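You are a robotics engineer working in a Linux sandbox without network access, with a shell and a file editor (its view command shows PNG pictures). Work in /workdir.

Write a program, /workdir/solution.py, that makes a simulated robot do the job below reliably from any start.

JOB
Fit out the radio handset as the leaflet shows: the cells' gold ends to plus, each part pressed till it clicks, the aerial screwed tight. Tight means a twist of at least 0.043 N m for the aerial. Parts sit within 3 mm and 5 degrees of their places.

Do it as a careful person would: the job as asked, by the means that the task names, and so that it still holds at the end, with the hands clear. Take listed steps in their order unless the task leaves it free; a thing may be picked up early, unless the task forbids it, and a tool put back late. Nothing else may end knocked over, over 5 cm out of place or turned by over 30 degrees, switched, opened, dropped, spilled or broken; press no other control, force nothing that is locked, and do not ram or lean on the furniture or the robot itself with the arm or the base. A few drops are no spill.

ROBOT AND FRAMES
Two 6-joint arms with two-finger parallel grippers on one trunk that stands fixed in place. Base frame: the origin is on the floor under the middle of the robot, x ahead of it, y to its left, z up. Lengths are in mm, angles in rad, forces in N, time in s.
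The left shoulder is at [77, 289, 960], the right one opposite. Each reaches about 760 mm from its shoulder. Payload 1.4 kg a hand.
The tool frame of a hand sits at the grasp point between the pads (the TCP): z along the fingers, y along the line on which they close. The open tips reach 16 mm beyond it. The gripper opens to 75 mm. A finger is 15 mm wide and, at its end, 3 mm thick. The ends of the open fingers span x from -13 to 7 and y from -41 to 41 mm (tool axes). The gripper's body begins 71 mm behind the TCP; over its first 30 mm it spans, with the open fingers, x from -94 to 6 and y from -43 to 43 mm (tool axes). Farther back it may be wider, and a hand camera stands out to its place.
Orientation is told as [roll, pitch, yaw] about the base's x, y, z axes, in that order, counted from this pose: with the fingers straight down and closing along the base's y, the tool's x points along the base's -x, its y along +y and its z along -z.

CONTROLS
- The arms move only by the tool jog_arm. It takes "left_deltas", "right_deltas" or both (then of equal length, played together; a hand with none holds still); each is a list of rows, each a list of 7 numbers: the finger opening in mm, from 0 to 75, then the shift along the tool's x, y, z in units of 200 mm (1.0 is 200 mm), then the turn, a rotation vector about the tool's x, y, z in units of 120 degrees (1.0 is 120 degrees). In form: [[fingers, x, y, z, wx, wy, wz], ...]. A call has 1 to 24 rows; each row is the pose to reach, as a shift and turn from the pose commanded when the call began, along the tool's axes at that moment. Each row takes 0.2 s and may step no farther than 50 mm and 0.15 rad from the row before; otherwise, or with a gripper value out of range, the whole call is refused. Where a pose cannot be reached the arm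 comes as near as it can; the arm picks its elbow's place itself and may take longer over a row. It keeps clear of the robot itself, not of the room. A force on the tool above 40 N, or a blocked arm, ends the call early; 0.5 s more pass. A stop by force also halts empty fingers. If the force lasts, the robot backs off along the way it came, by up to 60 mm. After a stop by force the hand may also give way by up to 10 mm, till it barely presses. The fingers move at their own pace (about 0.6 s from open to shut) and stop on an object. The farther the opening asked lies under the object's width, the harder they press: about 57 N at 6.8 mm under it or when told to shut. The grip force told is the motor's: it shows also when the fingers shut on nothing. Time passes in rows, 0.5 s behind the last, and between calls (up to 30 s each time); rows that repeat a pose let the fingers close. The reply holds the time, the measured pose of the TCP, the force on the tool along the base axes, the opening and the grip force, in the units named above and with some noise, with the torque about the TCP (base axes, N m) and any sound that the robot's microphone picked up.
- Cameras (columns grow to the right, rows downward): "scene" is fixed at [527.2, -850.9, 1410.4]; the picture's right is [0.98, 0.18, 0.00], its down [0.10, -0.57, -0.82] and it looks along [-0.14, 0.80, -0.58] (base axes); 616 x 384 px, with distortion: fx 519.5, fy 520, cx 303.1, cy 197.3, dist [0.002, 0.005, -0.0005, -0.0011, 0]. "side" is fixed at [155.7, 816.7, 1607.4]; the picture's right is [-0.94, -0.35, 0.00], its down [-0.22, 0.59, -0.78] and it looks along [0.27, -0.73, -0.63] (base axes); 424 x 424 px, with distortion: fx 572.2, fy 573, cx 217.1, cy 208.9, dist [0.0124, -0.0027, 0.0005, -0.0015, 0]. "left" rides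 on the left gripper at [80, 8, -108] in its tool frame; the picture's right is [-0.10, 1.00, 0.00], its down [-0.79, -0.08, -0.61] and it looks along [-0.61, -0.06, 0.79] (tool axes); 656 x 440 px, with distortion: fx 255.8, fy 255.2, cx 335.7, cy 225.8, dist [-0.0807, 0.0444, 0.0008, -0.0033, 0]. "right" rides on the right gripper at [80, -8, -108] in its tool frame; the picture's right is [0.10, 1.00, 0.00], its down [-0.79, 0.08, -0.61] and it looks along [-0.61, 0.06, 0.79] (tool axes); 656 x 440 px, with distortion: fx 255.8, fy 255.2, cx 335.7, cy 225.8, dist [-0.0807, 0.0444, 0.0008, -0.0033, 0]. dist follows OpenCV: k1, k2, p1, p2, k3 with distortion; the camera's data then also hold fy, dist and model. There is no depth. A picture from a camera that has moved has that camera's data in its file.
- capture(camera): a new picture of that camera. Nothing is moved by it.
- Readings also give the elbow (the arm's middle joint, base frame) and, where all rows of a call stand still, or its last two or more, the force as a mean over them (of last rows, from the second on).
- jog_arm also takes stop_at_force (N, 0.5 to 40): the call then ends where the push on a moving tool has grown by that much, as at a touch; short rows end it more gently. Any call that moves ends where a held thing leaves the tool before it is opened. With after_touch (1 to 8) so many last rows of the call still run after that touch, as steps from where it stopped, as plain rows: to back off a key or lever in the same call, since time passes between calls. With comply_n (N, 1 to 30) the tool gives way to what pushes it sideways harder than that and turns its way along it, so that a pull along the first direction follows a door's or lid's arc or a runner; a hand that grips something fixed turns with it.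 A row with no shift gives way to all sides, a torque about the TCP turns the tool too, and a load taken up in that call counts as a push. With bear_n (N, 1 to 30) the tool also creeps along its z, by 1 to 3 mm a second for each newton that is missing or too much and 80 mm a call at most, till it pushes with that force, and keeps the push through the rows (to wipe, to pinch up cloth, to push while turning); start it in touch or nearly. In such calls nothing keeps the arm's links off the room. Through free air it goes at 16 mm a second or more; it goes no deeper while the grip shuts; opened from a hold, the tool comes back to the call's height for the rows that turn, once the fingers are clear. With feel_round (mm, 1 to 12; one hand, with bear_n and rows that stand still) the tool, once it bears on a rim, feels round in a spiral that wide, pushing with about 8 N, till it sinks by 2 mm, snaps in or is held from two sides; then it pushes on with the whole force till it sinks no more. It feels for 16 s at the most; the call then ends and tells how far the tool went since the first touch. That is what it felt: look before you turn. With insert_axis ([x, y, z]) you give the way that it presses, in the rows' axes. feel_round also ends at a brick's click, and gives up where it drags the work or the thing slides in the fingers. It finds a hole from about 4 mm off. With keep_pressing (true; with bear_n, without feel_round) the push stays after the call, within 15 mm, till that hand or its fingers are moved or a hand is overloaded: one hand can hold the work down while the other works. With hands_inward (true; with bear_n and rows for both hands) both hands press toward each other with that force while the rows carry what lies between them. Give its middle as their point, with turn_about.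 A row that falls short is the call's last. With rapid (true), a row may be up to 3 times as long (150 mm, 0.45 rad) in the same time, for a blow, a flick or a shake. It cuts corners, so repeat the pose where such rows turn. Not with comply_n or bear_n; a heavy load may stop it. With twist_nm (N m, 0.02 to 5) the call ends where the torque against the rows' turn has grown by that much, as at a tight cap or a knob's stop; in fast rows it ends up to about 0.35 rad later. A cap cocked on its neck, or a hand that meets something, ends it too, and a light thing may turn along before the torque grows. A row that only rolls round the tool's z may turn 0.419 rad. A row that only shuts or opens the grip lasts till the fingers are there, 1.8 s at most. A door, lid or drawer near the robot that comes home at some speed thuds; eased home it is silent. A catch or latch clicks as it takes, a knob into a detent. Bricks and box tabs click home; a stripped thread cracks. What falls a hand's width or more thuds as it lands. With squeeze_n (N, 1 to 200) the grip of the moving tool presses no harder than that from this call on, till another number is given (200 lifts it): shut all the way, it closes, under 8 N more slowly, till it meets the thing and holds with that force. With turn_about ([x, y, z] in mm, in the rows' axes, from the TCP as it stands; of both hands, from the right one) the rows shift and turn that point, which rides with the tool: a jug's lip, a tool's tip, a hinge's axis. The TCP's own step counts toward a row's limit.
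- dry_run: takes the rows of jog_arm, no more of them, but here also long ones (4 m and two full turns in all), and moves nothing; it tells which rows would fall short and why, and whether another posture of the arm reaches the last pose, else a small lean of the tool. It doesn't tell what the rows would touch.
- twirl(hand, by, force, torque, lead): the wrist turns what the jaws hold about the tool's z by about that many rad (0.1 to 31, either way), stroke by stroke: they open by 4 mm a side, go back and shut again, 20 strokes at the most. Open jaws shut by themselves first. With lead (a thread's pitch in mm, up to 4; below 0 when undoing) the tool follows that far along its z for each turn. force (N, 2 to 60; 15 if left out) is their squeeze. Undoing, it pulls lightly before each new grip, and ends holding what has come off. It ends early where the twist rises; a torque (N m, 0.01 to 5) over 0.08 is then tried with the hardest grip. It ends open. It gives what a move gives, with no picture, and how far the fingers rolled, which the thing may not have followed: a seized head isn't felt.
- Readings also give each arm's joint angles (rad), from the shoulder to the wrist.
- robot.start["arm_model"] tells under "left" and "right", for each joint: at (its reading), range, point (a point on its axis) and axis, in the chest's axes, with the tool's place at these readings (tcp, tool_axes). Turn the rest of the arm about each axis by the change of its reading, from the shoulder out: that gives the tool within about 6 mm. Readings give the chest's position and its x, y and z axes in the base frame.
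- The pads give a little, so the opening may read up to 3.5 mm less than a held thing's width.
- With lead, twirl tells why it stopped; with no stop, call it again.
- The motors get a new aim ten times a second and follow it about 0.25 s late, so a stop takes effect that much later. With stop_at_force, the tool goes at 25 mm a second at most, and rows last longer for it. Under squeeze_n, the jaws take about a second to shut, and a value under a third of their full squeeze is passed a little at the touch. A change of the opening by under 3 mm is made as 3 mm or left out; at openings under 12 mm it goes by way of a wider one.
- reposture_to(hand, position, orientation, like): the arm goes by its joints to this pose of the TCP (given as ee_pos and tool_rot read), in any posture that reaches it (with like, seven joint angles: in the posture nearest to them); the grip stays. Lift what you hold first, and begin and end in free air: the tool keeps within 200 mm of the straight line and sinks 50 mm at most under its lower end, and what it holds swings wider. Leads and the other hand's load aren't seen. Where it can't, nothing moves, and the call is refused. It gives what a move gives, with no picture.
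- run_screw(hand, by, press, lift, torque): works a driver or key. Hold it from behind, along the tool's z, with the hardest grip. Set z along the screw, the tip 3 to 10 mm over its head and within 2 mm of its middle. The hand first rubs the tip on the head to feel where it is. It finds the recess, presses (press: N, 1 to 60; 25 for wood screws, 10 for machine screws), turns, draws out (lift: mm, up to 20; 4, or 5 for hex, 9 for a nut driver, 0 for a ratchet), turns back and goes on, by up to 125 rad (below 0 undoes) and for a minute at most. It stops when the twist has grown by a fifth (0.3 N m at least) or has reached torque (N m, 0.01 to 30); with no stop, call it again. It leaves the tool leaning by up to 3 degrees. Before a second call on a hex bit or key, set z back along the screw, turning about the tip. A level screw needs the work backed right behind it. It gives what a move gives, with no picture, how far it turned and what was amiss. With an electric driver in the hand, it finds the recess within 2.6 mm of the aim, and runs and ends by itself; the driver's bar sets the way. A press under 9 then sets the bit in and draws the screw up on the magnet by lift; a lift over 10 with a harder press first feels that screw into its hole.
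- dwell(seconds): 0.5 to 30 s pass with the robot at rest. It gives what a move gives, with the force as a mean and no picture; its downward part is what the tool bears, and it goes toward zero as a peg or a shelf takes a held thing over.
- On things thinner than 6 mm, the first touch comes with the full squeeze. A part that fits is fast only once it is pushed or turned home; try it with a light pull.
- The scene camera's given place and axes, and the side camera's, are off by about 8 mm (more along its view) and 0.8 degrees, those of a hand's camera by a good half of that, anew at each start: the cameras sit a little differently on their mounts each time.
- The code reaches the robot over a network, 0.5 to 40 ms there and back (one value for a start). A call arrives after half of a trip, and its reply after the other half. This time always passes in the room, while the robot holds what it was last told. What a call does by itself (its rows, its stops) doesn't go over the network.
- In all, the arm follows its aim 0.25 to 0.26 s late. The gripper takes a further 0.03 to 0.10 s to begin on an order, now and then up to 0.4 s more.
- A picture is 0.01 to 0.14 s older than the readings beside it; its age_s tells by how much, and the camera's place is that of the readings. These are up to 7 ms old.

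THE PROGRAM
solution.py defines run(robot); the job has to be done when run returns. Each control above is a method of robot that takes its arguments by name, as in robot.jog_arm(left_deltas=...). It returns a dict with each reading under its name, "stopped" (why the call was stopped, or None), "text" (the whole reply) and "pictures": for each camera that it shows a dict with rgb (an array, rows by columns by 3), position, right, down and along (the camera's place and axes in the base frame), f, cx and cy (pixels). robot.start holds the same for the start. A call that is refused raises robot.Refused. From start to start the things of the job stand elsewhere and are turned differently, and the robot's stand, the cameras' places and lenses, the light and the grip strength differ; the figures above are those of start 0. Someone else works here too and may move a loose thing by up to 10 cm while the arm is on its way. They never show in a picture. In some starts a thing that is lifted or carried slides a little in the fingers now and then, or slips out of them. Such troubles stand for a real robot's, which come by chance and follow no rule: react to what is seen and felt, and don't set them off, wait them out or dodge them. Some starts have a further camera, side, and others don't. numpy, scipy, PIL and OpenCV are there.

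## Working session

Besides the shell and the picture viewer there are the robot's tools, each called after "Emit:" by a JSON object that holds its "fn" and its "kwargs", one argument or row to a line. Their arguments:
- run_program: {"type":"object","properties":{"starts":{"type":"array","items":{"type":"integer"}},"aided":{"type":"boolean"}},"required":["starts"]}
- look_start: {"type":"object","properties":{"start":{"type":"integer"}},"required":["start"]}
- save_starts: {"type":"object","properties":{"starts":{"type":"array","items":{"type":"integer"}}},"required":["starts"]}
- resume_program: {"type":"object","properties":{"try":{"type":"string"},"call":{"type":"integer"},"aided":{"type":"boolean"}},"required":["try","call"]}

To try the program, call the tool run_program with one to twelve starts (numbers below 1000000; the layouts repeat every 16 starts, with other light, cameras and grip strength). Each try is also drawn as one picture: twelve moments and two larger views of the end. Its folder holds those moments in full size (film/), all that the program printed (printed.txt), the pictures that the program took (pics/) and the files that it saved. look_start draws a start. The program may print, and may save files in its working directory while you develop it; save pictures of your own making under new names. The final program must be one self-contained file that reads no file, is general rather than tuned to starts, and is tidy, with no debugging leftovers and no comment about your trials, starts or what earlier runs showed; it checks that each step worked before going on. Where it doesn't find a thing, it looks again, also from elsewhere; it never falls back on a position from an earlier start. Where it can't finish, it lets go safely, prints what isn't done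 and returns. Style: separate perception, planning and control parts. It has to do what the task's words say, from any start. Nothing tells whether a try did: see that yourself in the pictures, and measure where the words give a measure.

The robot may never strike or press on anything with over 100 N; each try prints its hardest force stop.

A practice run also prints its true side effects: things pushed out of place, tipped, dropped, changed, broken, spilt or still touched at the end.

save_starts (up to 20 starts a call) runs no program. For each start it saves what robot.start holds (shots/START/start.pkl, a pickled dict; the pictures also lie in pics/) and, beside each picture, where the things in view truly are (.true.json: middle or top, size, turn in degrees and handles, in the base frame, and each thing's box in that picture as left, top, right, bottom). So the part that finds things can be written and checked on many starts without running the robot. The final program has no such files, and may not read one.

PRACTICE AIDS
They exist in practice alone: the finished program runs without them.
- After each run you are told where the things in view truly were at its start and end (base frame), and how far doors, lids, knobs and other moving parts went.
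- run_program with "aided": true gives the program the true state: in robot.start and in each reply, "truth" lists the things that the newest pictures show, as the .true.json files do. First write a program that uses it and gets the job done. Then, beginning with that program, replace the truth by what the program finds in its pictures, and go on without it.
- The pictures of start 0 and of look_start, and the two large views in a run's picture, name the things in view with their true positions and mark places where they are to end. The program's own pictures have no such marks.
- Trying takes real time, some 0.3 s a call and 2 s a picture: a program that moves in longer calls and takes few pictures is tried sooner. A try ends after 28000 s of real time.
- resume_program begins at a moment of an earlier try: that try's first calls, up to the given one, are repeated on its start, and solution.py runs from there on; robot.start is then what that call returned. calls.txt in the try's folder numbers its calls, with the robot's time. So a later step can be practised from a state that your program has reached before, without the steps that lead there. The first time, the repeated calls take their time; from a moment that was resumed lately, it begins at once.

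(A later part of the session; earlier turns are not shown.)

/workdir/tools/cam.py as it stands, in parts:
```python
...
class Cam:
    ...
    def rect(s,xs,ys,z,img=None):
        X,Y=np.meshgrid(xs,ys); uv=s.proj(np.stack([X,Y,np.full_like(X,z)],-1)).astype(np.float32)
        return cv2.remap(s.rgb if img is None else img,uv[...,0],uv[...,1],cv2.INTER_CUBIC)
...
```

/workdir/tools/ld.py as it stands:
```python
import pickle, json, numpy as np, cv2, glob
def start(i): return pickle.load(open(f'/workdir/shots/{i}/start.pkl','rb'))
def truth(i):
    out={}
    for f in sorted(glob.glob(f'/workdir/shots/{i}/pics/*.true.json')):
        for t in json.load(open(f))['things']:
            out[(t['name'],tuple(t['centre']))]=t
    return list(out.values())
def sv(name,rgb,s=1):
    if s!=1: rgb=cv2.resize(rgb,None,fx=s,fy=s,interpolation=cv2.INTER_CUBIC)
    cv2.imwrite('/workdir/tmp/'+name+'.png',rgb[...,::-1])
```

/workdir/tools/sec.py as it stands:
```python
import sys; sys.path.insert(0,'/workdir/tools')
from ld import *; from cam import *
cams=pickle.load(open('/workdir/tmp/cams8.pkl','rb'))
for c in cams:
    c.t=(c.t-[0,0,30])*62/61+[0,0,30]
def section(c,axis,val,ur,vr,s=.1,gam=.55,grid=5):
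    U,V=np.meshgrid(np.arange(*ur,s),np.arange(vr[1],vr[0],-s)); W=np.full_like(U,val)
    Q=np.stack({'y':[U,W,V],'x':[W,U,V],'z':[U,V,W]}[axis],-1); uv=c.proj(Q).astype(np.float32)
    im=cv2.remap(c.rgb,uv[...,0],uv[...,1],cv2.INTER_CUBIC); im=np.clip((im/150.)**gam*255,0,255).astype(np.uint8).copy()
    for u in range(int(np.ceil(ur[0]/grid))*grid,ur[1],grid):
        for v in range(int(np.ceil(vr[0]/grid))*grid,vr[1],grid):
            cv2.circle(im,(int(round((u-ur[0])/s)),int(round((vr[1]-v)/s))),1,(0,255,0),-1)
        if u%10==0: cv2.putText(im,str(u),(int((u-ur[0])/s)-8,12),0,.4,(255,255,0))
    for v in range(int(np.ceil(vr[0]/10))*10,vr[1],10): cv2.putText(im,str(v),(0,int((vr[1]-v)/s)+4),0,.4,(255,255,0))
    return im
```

View /workdir/tmp/a.png

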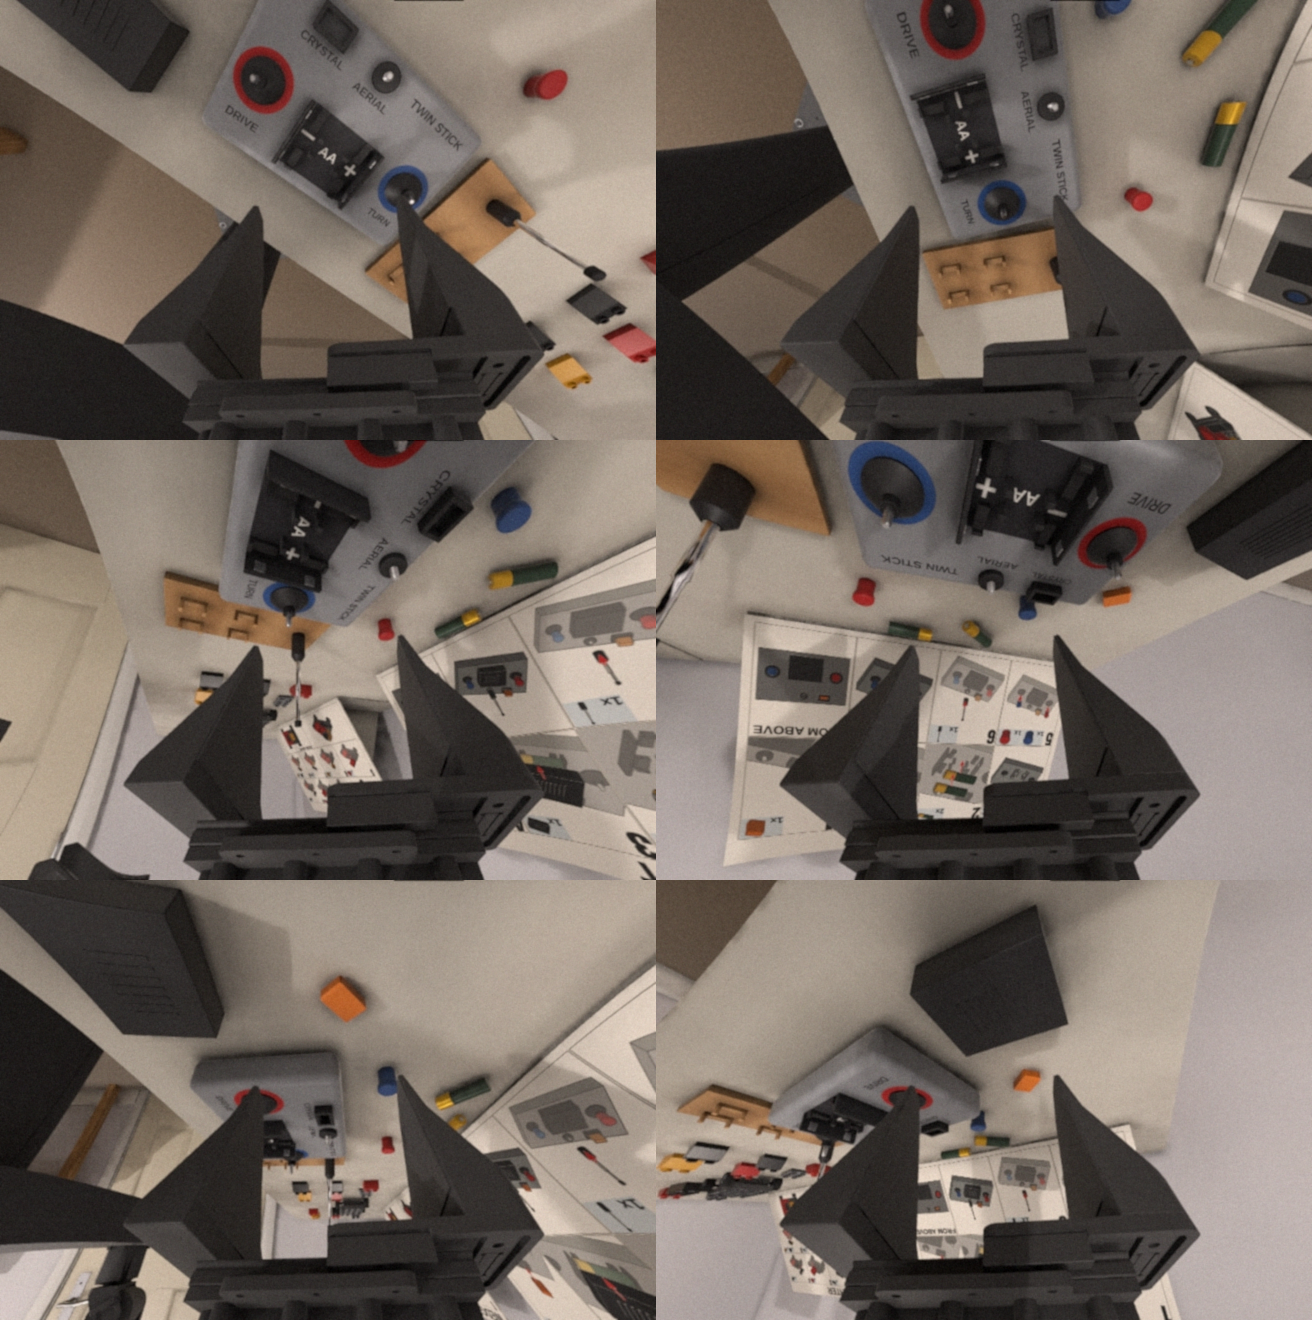

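View /workdir/tmp/b.png

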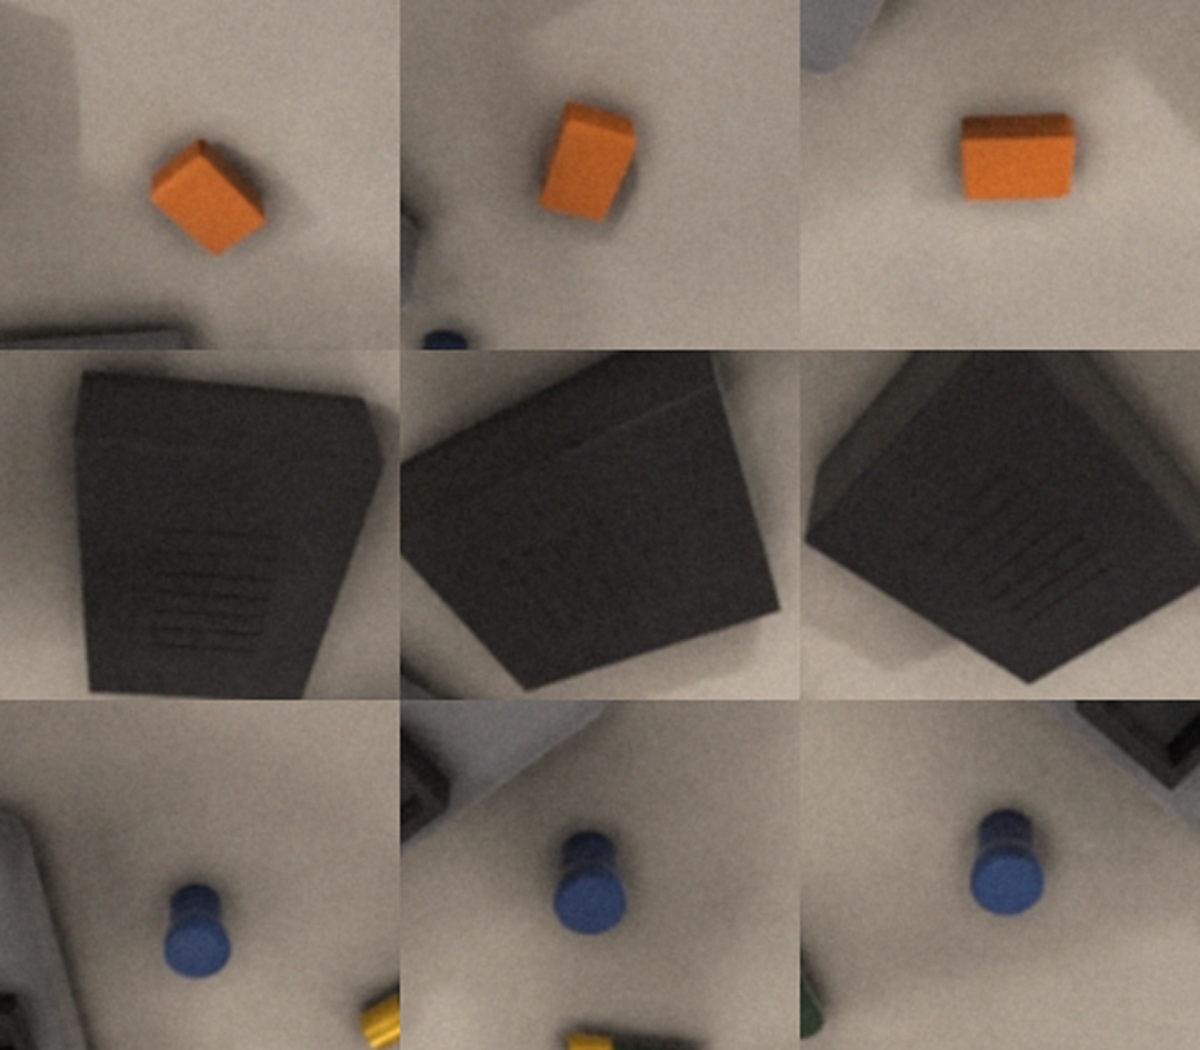

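```bash
cd /workdir; cat > tools/layouts.py <<'E'
import sys; sys.path.insert(0,'/workdir/tools')
from ld import *
W=400;H=330
M=np.full((4*H,4*W,3),255,np.uint8)
for i in range(16):
    im=np.full((H*2,W*2,3),255,np.uint8)
    f=lambda p:(int((380-p[1])*1.0),int((740-p[0])*1.0))
    for t in truth(i):
        if 'size' not in t: print(i,t); continue
        c=np.array(t['centre']);s=t['size'];a=np.radians(t['yaw'])
        if 'brick' in t['name']: col=(150,150,150)
        else: col={'radio handset':(0,0,0),'green cell':(0,160,0),'cell cover':(60,60,60),'crystal':(255,140,0),'red stick knob':(255,0,0),'blue stick knob':(0,0,255),'aerial':(200,0,200),'cell holder':(160,110,40)}.get(t['name'],(0,200,200))
        if t['name']=='crystal': s=[16,24]
        R=np.array([[np.cos(a),-np.sin(a)],[np.sin(a),np.cos(a)]])
        pts=[f(c[:2]+R@np.array([u*s[0]/2,v*s[1]/2])) for u,v in [(1,1),(1,-1),(-1,-1),(-1,1)]]
        cv2.polylines(im,[np.array(pts)],True,col,2)
        if t['name']=='radio handset':
            cv2.circle(im,f(c[:2]+R@[62,-8]),10,(0,0,255),2);cv2.circle(im,f(c[:2]+R@[-62,-8]),10,(255,0,0),2);cv2.circle(im,f(c[:2]+R@[0,41.5]),5,(200,0,200),2)
    for y in (300,-300): cv2.circle(im,f((60,y)),500,(200,200,200),1)
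    cv2.putText(im,str(i),(10,40),0,1.2,(0,0,0),2)
    cv2.rectangle(im,(0,0),(W*2-1,H*2-1),(0,0,0),1)
    M[(i//4)*H:(i//4+1)*H,(i%4)*W:(i%4+1)*W]=cv2.resize(im,(W,H),interpolation=cv2.INTER_AREA)
sv('b',M)
E
python3 tools/layouts.py
```

```text
0 {'name': 'toy wheel', 'centre': [485.0, -561.0, 754.0], 'moves': 'turns', 'axis': [1.0, 0.0, 0.0], 'pivot': [485.0, -561.0, 754.0], 'now': 0.0, 'shut_open': [0.0, 360.0]}
0 {'name': 'toy wheel', 'centre': [565.0, -561.0, 754.0], 'moves': 'turns', 'axis': [1.0, 0.0, 0.0], 'pivot': [565.0, -561.0, 754.0], 'now': 0.0, 'shut_open': [0.0, 360.0]}
1 {'name': 'toy wheel', 'centre': [485.0, -411.0, 754.0], 'moves': 'turns', 'axis': [1.0, 0.0, 0.0], 'pivot': [485.0, -411.0, 754.0], 'now': 0.0, 'shut_open': [0.0, 360.0], 'box': [352, 251, 364, 259]}
1 {'name': 'toy wheel', 'centre': [485.0, -509.0, 754.0], 'moves': 'turns', 'axis': [1.0, 0.0, 0.0], 'pivot': [485.0, -509.0, 754.0], 'now': 0.0, 'shut_open': [0.0, 360.0]}
1 {'name': 'toy wheel', 'centre': [565.0, -411.0, 754.0], 'moves': 'turns', 'axis': [1.0, 0.0, 0.0], 'pivot': [565.0, -411.0, 754.0], 'now': 0.0, 'shut_open': [0.0, 360.0], 'box': [357, 224, 368, 230]}
3 {'name': 'toy wheel', 'centre': [535.0, -411.0, 754.0], 'moves': 'turns', 'axis': [1.0, 0.0, 0.0], 'pivot': [535.0, -411.0, 754.0], 'now': 0.0, 'shut_open': [0.0, 360.0]}
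7 {'name': 'toy wheel', 'centre': [535.0, -461.0, 754.0], 'moves': 'turns', 'axis': [1.0, 0.0, 0.0], 'pivot': [535.0, -461.0, 754.0], 'now': 0.0, 'shut_open': [0.0, 360.0], 'box': [110, 118, 118, 129]}
7 {'name': 'toy wheel', 'centre': [535.0, -559.0, 754.0], 'moves': 'turns', 'axis': [1.0, 0.0, 0.0], 'pivot': [535.0, -559.0, 754.0], 'now': 0.0, 'shut_open': [0.0, 360.0], 'box': [103, 100, 110, 111]}
9 {'name': 'toy wheel', 'centre': [535.0, -561.0, 754.0], 'moves': 'turns', 'axis': [1.0, 0.0, 0.0], 'pivot': [535.0, -561.0, 754.0], 'now': 0.0, 'shut_open': [0.0, 360.0], 'box': [257, 131, 265, 142]}
9 {'name': 'toy wheel', 'centre': [615.0, -561.0, 754.0], 'moves': 'turns', 'axis': [1.0, 0.0, 0.0], 'pivot': [615.0, -561.0, 754.0], 'now': 0.0, 'shut_open': [0.0, 360.0], 'box': [231, 125, 238, 136]}
10 {'name': 'toy wheel', 'centre': [535.0, -611.0, 754.0], 'moves': 'turns', 'axis': [1.0, 0.0, 0.0], 'pivot': [535.0, -611.0, 754.0], 'now': 0.0, 'shut_open': [0.0, 360.0]}
13 {'name': 'toy wheel', 'centre': [485.0, -411.0, 754.0], 'moves': 'turns', 'axis': [1.0, 0.0, 0.0], 'pivot': [485.0, -411.0, 754.0], 'now': 0.0, 'shut_open': [0.0, 360.0], 'box': [390, 355, 402, 364]}
13 {'name': 'toy wheel', 'centre': [485.0, -509.0, 754.0], 'moves': 'turns', 'axis': [1.0, 0.0, 0.0], 'pivot': [485.0, -509.0, 754.0], 'now': 0.0, 'shut_open': [0.0, 360.0]}
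13 {'name': 'toy wheel', 'centre': [565.0, -411.0, 754.0], 'moves': 'turns', 'axis': [1.0, 0.0, 0.0], 'pivot': [565.0, -411.0, 754.0], 'now': 0.0, 'shut_open': [0.0, 360.0], 'box': [414, 331, 427, 342]}
15 {'name': 'toy wheel', 'centre': [535.0, -411.0, 754.0], 'moves': 'turns', 'axis': [1.0, 0.0, 0.0], 'pivot': [535.0, -411.0, 754.0], 'now': 0.0, 'shut_open': [0.0, 360.0]}
15 {'name': 'toy wheel', 'centre': [535.0, -509.0, 754.0], 'moves': 'turns', 'axis': [1.0, 0.0, 0.0], 'pivot': [535.0, -509.0, 754.0], 'now': 0.0, 'shut_open': [0.0, 360.0]}
15 {'name': 'toy wheel', 'centre': [615.0, -411.0, 754.0], 'moves': 'turns', 'axis': [1.0, 0.0, 0.0], 'pivot': [615.0, -411.0, 754.0], 'now': 0.0, 'shut_open': [0.0, 360.0]}
```

View /workdir/tmp/b.png

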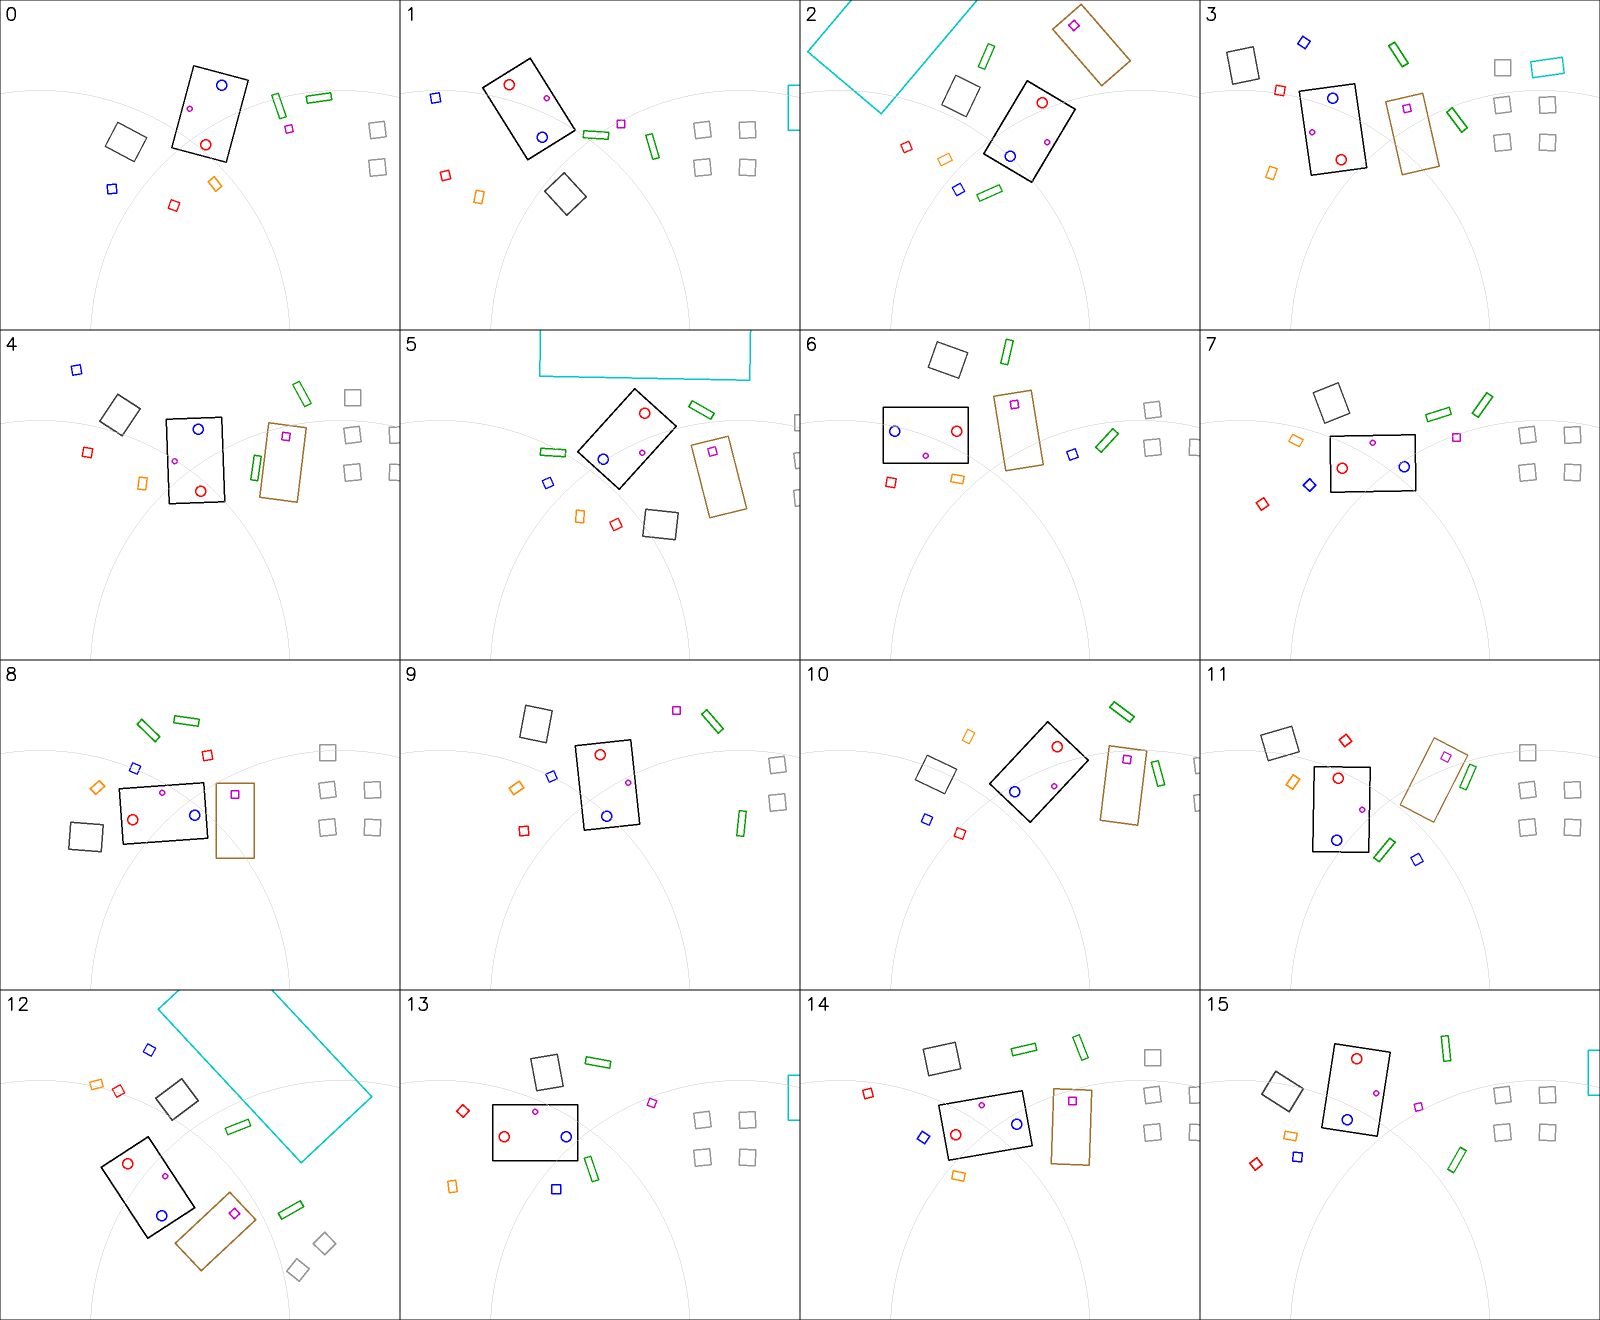

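```bash
cd /workdir; mkdir -p src; cat > tools/ortho.py <<'E'
exec(open('/workdir/tools/sec.py').read())
st=.2
xs=np.arange(-90,90,st); ys=np.arange(60,-60,-st)
S=np.array([c.rect(xs,ys,30) for c in cams]).astype(float); S[S.sum(-1)==0]=np.nan
O=np.nan_to_num(np.nanmedian(S,0))
np.save('/workdir/tmp/ortho.npy',O)
sv('a',np.clip(O*1.6,0,255).astype(np.uint8),1.5)
g=O.mean(-1).astype(np.float32)
from scipy.optimize import minimize
def word(text,w,h,th,xs,ys,blur,font=cv2.FONT_HERSHEY_SIMPLEX):
    im=np.zeros((200,160*len(text)),np.uint8); cv2.putText(im,text,(20,150),font,4,255,int(th),cv2.LINE_AA)
    r,c=np.nonzero(im); im=im[r.min():r.max()+1,c.min():c.max()+1]
    U=((xs/w+.5)*im.shape[1]-.5); V=((.5-ys/h)*im.shape[0]-.5)
    pad=100; im=cv2.GaussianBlur(np.pad(im,pad).astype(np.float32),(0,0),blur*im.shape[1]/w,sigmaY=blur*im.shape[0]/h)
    return cv2.remap(im,*np.meshgrid((U+pad).astype(np.float32),(V+pad).astype(np.float32)),cv2.INTER_LINEAR)
for text,x,y,w,h in [('CRYSTAL',-41.5,28.7,31,4.5),('AERIAL',0,26,25,4.5),('TWIN',34.5,41.7,19,5),('STICK',60.7,41.7,23,5),('DRIVE',-62.4,-37,21,4.5),('TURN',62,-37,19,4.5)]:
    mx=abs(xs-x)<w/2+1.5; my=abs(ys-y)<h/2+1.5; P=g[np.ix_(my,mx)]
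    for th in (10,14):
      for font in (0,2):
        f=lambda v:np.corrcoef(word(text,v[2],v[3],th,xs[mx]-v[0],ys[my]-v[1],.55,font).ravel(),P.ravel())[0,1]
        best=min((minimize(f,[x,y,w+dw,h],method='Nelder-Mead',options=dict(initial_simplex=np.array([x,y,w+dw,h])+np.vstack([np.zeros(4),np.eye(4)*.5]),xatol=.02,fatol=1e-4)) for dw in (-1.5,0,1.5)),key=lambda r:r.fun)
        print(text,th,font,best.x.round(2),round(best.fun,3))
E
python3 tools/ortho.py
```

```text
CRYSTAL 10 0 [-41.57  29.64  31.11   5.11] -0.862
CRYSTAL 10 2 [-41.42  29.69  30.96   5.26] -0.856
CRYSTAL 14 0 [-41.57  29.64  31.31   5.29] -0.872
CRYSTAL 14 2 [-41.42  29.69  31.17   5.46] -0.868
AERIAL 10 0 [-0.21 26.34 28.09  5.3 ] -0.9
AERIAL 10 2 [-0.18 26.46 28.06  5.49] -0.924
AERIAL 14 0 [-0.22 26.35 28.36  5.52] -0.899
AERIAL 14 2 [-0.19 26.47 28.33  5.68] -0.925
TWIN 10 0 [34.26 41.74 21.71  5.88] -0.918
TWIN 10 2 [34.29 41.72 21.35  6.07] -0.926
TWIN 14 0 [34.26 41.74 22.04  6.07] -0.923
TWIN 14 2 [34.28 41.74 21.66  6.2 ] -0.926
STICK 10 0 [60.71 41.82 25.07  5.82] -0.954
STICK 10 2 [60.62 41.83 24.96  6.04] -0.966
STICK 14 0 [60.7  41.82 25.37  6.07] -0.956
STICK 14 2 [60.62 41.82 25.24  6.28] -0.968
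DRIVE 10 0 [-62.3  -36.82  23.44   5.41] -0.932
DRIVE 10 2 [-62.34 -36.81  23.13   5.66] -0.936
DRIVE 14 0 [-62.31 -36.81  23.72   5.63] -0.93
DRIVE 14 2 [-62.34 -36.8   23.4    5.87] -0.935
TURN 10 0 [ 61.54 -36.84  21.2    5.24] -0.927
TURN 10 2 [ 61.52 -36.81  21.26   5.42] -0.923
TURN 14 0 [ 61.54 -36.84  21.48   5.43] -0.936
TURN 14 2 [ 61.51 -36.8   21.55   5.59] -0.933
```

View /workdir/tmp/a.png

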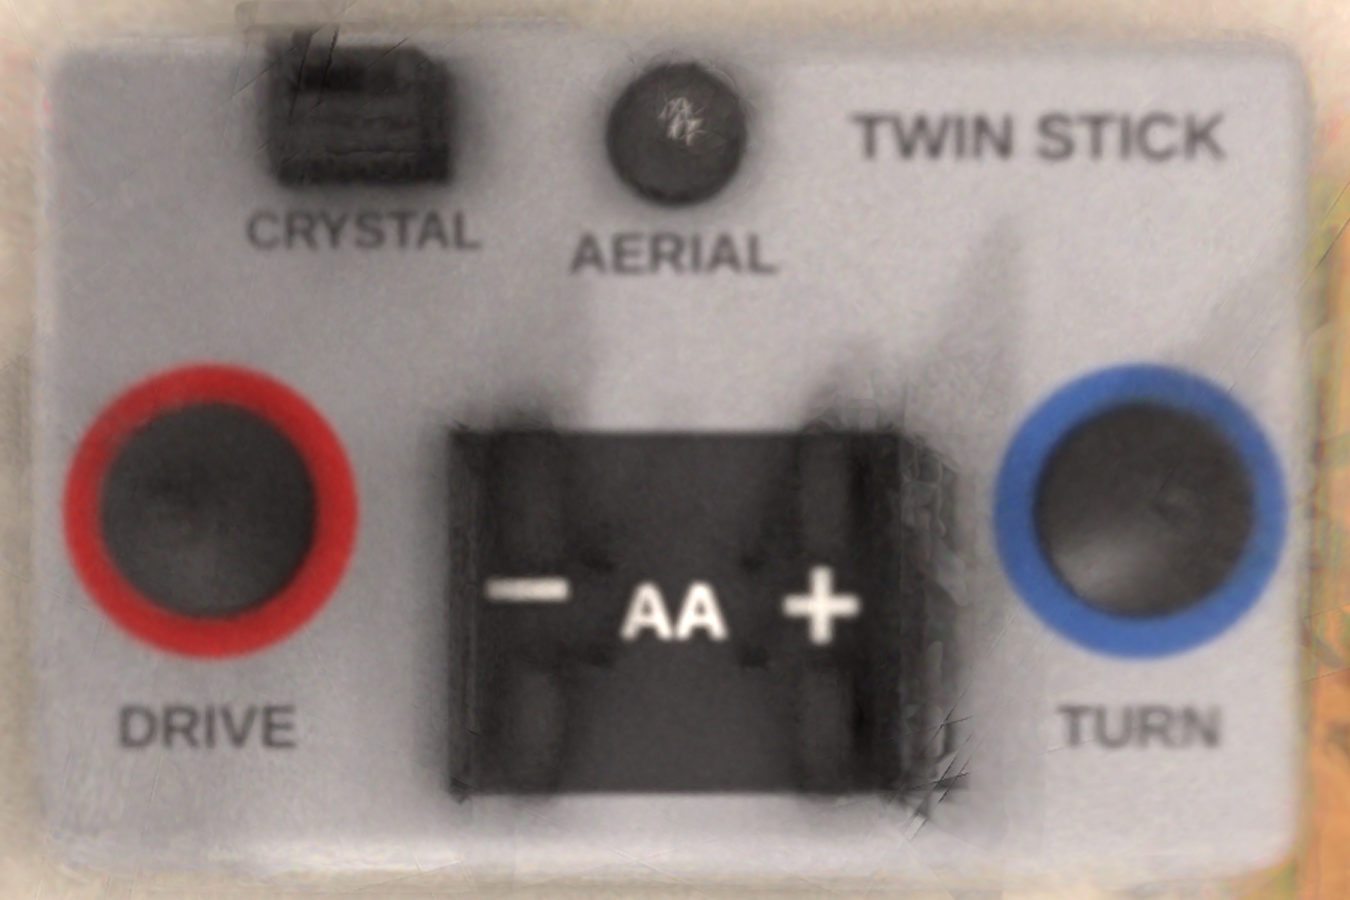

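```bash
cd /workdir; python3 - <<'E'
import sys; sys.path.insert(0,'tools')
from ld import *
for i in range(16):
    s=start(i); print(i,s['left_ee_pos'],s['right_ee_pos'],s['chest position'],list(s['pictures']), s['left_tool_rot'])
print(start(0)['arm_model'])
E
cat runs/009_start12/printed.txt | head -40; cat runs/008_start4/printed.txt | head -60
```

```text
0 [317.2, 105.0, 965.7] [246.5, -483.7, 962.5] [0.1, 0.1, 960.1] ['scene', 'right', 'left', 'side'] [0.01, -0.009, -0.014]
1 [311.2, 245.9, 1008.6] [298.8, -404.7, 994.4] [-0.1, -0.1, 959.8] ['scene', 'right', 'left', 'side'] [0.0, -0.004, -0.007]
2 [313.7, 113.3, 965.8] [307.2, -124.4, 996.7] [-0.1, -0.1, 960.0] ['scene', 'right', 'left', 'side'] [0.0, -0.004, -0.016]
3 [345.3, 192.9, 965.1] [318.7, -92.7, 965.4] [0.1, 0.0, 960.1] ['scene', 'right', 'left', 'side'] [0.007, -0.002, -0.012]
4 [291.5, 162.5, 1012.8] [314.2, -111.0, 992.5] [-0.1, -0.2, 959.9] ['scene', 'right', 'left', 'side'] [-0.016, 0.004, -0.005]
5 [303.7, 136.3, 966.0] [311.4, -132.2, 971.2] [0.1, -0.1, 959.9] ['scene', 'right', 'left', 'side'] [-0.014, 0.003, -0.007]
6 [316.9, 97.3, 966.1] [296.3, -153.1, 1001.5] [-0.0, 0.1, 960.1] ['scene', 'right', 'left', 'side'] [-0.012, 0.002, -0.014]
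7 [338.0, 204.7, 964.9] [273.5, -441.3, 962.4] [-0.0, 0.0, 959.9] ['scene', 'right', 'left', 'side'] [-0.004, -0.002, -0.005]
8 [320.2, 239.8, 968.6] [259.9, -78.6, 992.6] [-0.1, -0.2, 960.1] ['scene', 'right', 'left', 'side'] [-0.012, -0.024, -0.006]
9 [303.0, 140.0, 967.0] [253.0, -476.7, 962.6] [0.1, -0.2, 960.0] ['scene', 'right', 'left', 'side'] [0.004, -0.009, -0.014]
10 [262.3, 66.4, 1002.8] [244.5, -487.5, 963.6] [0.0, -0.1, 960.2] ['scene', 'right', 'left', 'side'] [-0.016, 0.0, -0.016]
11 [295.2, 159.5, 1021.7] [268.1, -53.0, 964.6] [0.0, -0.0, 960.0] ['scene', 'right', 'left', 'side'] [0.01, -0.007, -0.013]
12 [290.4, 165.9, 1002.3] [320.8, -86.4, 965.1] [0.1, -0.1, 960.0] ['scene', 'right', 'left', 'side'] [0.004, -0.007, -0.016]
13 [290.2, 268.0, 963.6] [298.8, -402.2, 960.2] [-0.0, -0.1, 960.1] ['scene', 'right', 'left', 'side'] [-0.005, -0.002, -0.005]
14 [311.1, 114.7, 964.8] [311.6, -112.2, 964.4] [0.0, 0.0, 959.9] ['scene', 'right', 'left', 'side'] [-0.003, 0.002, -0.017]
15 [313.6, 243.5, 1013.5] [282.6, -428.5, 961.2] [0.1, -0.1, 960.1] ['scene', 'right', 'left', 'side'] [0.003, -0.003, -0.007]
{'left': {'at': [0.58189, 0.33336, 0.0, 1.48929, 1.31703, 1.58354, 0.56845], 'range': [[-2.58309, 3.01942], [-1.53589, 2.05949], [0.0, 0.0], [0.03491, 3.05433], [-1.53589, 1.53589], [0.03491, 3.10669], [-2.05949, 2.05949]], 'point': [[60.0, 300.0, -40.9], [76.7, 289.0, 0.0], [76.7, 289.0, 0.0], [148.9, 241.5, 249.5], [359.6, 102.9, 246.5], [392.7, 81.1, 172.6], [360.0, 103.2, 137.2]], 'axis': [[0.0, 0.0, -1.0], [0.5496, 0.8355, 0.0], [0.0, 0.0, 0.0], [0.5496, 0.8355, 0.0], [0.5496, 0.8355, 0.0], [0.8355, -0.5496, 0.0018], [-0.0086, -0.0097, 0.9999]], 'slides': [False, False, False, False, False, False, False], 'tcp': [317.2, 105.0, 5.8], 'tool_axes': [[-0.9999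, 0.0135, -0.0084], [0.0134, 0.9999, 0.0098], [0.0086, 0.0097, -0.9999]]}, 'right': {'at': [-0.66706, 0.08901, 0.0, 1.80275, 1.24931, 1.58354, -0.65537], 'range': [[-2.58309, 3.01942], [-1.53589, 2.05949], [0.0, 0.0], [0.03491, 3.05433], [-1.53589, 1.53589], [0.03491, 3.10669], [-2.05949, 2.05949]], 'point': [[60.0, -300.0, -40.9], [75.7, -312.4, 0.0], [75.7, -312.4, 0.0], [94.2, -326.9, 263.0], [291.7, -482.4, 242.6], [322.7, -506.9, 168.6], [291.4, -482.8, 133.3]], 'axis': [[0.0, 0.0, 1.0], [0.6187, 0.7856, 0.0], [0.0, 0.0, 0.0], [0.6187, 0.7856, 0.0], [0.6187, 0.7856, 0.0], [-0.7856, 0.6187, -0.0005], [-0.0075, -0.0103, -0.9999]], 'slides': [False, False, False, False, False, False, False], 'tcp': [246.5, -483.7, 2.6], 'tool_axes': [[-0.9999, 0.0117, 0.0074], [0.0116, 0.9999, -0.0104], [-0.0075, -0.0103, -0.9999]]}}
Traceback (most recent call last):
  File "solution.py", line 112, in run
    if first: Rr.jump([390,-90,1030],rpy(0,-.15,0.3)); first=False
              ~~~~~~~^^^^^^^^^^^^^^^^^^^^^^^^^^^^^^^^
  File "solution.py", line 74, in jump
    s.take(s.robot.reposture_to(hand=s.side,position=[float(x) for x in p],orientation=[float(x) for x in torpy(R)])); s.c=ik(s.side,p,R)
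           ~~~~~~~~~~~~~~~~~~~~^^^^^^^^^^^^^^^^^^^^^^^^^^^^^^^^^^^^^^^^^^^^^^^^^^^^^^^^^^^^^^^^^^^^^^^^^^^^^^^^^^^^^
Refused: it found no way there; nothing moved
stroke 3
 [  1.7   0.9   5.4  -2.1   2.3   1.7] [ -1.4   0.0  -1.7]
 [  1.9   2.2  -0.7   2.6   1.0   4.8] [ -0.9  -0.6  -0.8]
 [ -0.4   1.7  -0.2   0.6   3.8  -0.4] [  0.0   0.9  -0.7]
 [  3.7  -5.3   6.6  -0.9   6.9   3.6] [ -1.4  -0.2   0.6]
 [ -1.1  -0.7  -1.9  -0.4   1.1   3.8] [  0.9   0.2   0.8]
stroke 6
 [ -1.4   5.7  -1.7   0.2   4.5  -1.3] [  0.3   1.4  -2.0]
 [ -1.6   5.5  -4.6   7.2   2.8   0.5] [ -0.5   1.4  -1.3]
 [  1.2   0.7   5.1  -5.6   3.3   5.1] [ -0.4  -0.1  -1.5]
 [  0.0  -2.0   5.1  -2.8   5.7   3.0] [ -0.4   1.0  -0.4]
 [ -1.2   1.4   1.6  -0.9   2.9  -0.1] [ -0.1   1.1  -1.0]
stroke 10
 [ -1.1  -0.7   3.8   1.1   5.8   3.8] [ -0.9   1.7  -0.7]
 [  0.4   0.9   4.5  -1.1   5.7   3.4] [ -1.0   1.0  -1.5]
 [  0.5   3.9  -2.6   4.9   6.1   5.4] [ -0.6   0.8  -1.1]
 [  1.1  -0.9   2.2  -4.1   3.9   2.9] [  0.4  -0.1  -0.1]
 [  0.8  -1.0   5.2  -2.2   2.6   2.8] [ -1.0   0.3  -0.9]
pulse 1
0.6 [ -0.1   0.4  -0.6   0.3  -0.0  -0.1]
0.8 [ -0.1   0.2  -0.3   0.2   1.5   1.8]
1 [ -0.1   0.2  -0.8   0.6  -0.0  -0.1]
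1.1 [  0.1   0.5  -0.8   0.4   0.0   0.1]
1.2 [ -0.8  -1.4   2.5  -2.1  -0.2  -0.8]
1.3 [  0.8   0.9  -1.5   0.6   0.2   0.7]
1.4 [ -0.1   1.2   1.0  -4.3  -0.9  -0.1]
1.6 [  0.5   4.0  -1.2  -4.8  -0.8   0.4]
1.8 [ -2.6   9.5  -2.5  -7.2  -5.4   2.3]
2.2 [  1.6  19.9 -16.1  -8.0  -3.3   5.4]
pulse -1
0.6 [ -1.1   2.2  -1.4   0.1  -1.8   0.8]
0.8 [ -0.3   0.2  -0.4   0.2  -0.1  -0.3]
1 [ -0.4   0.4  -0.4   0.9   0.3   1.6]
1.1 [  0.4  -1.1   2.7   1.6   1.9   0.4]
1.2 [ -1.0  -2.0   3.0  -1.0  -0.2  -1.0]
1.3 [  0.1   1.6   5.3   3.1  -0.5   0.2]
1.4 [  0.7  -0.1  16.2   1.9   0.1  -0.2]
1.6 [  1.3   0.2   5.9   4.9   0.5   0.4]
1.8 [ -1.4  -3.0  19.0   1.2   2.0  -1.2]
2.2 [  0.5  -3.4  14.8   4.7   3.2  -6.3]
```

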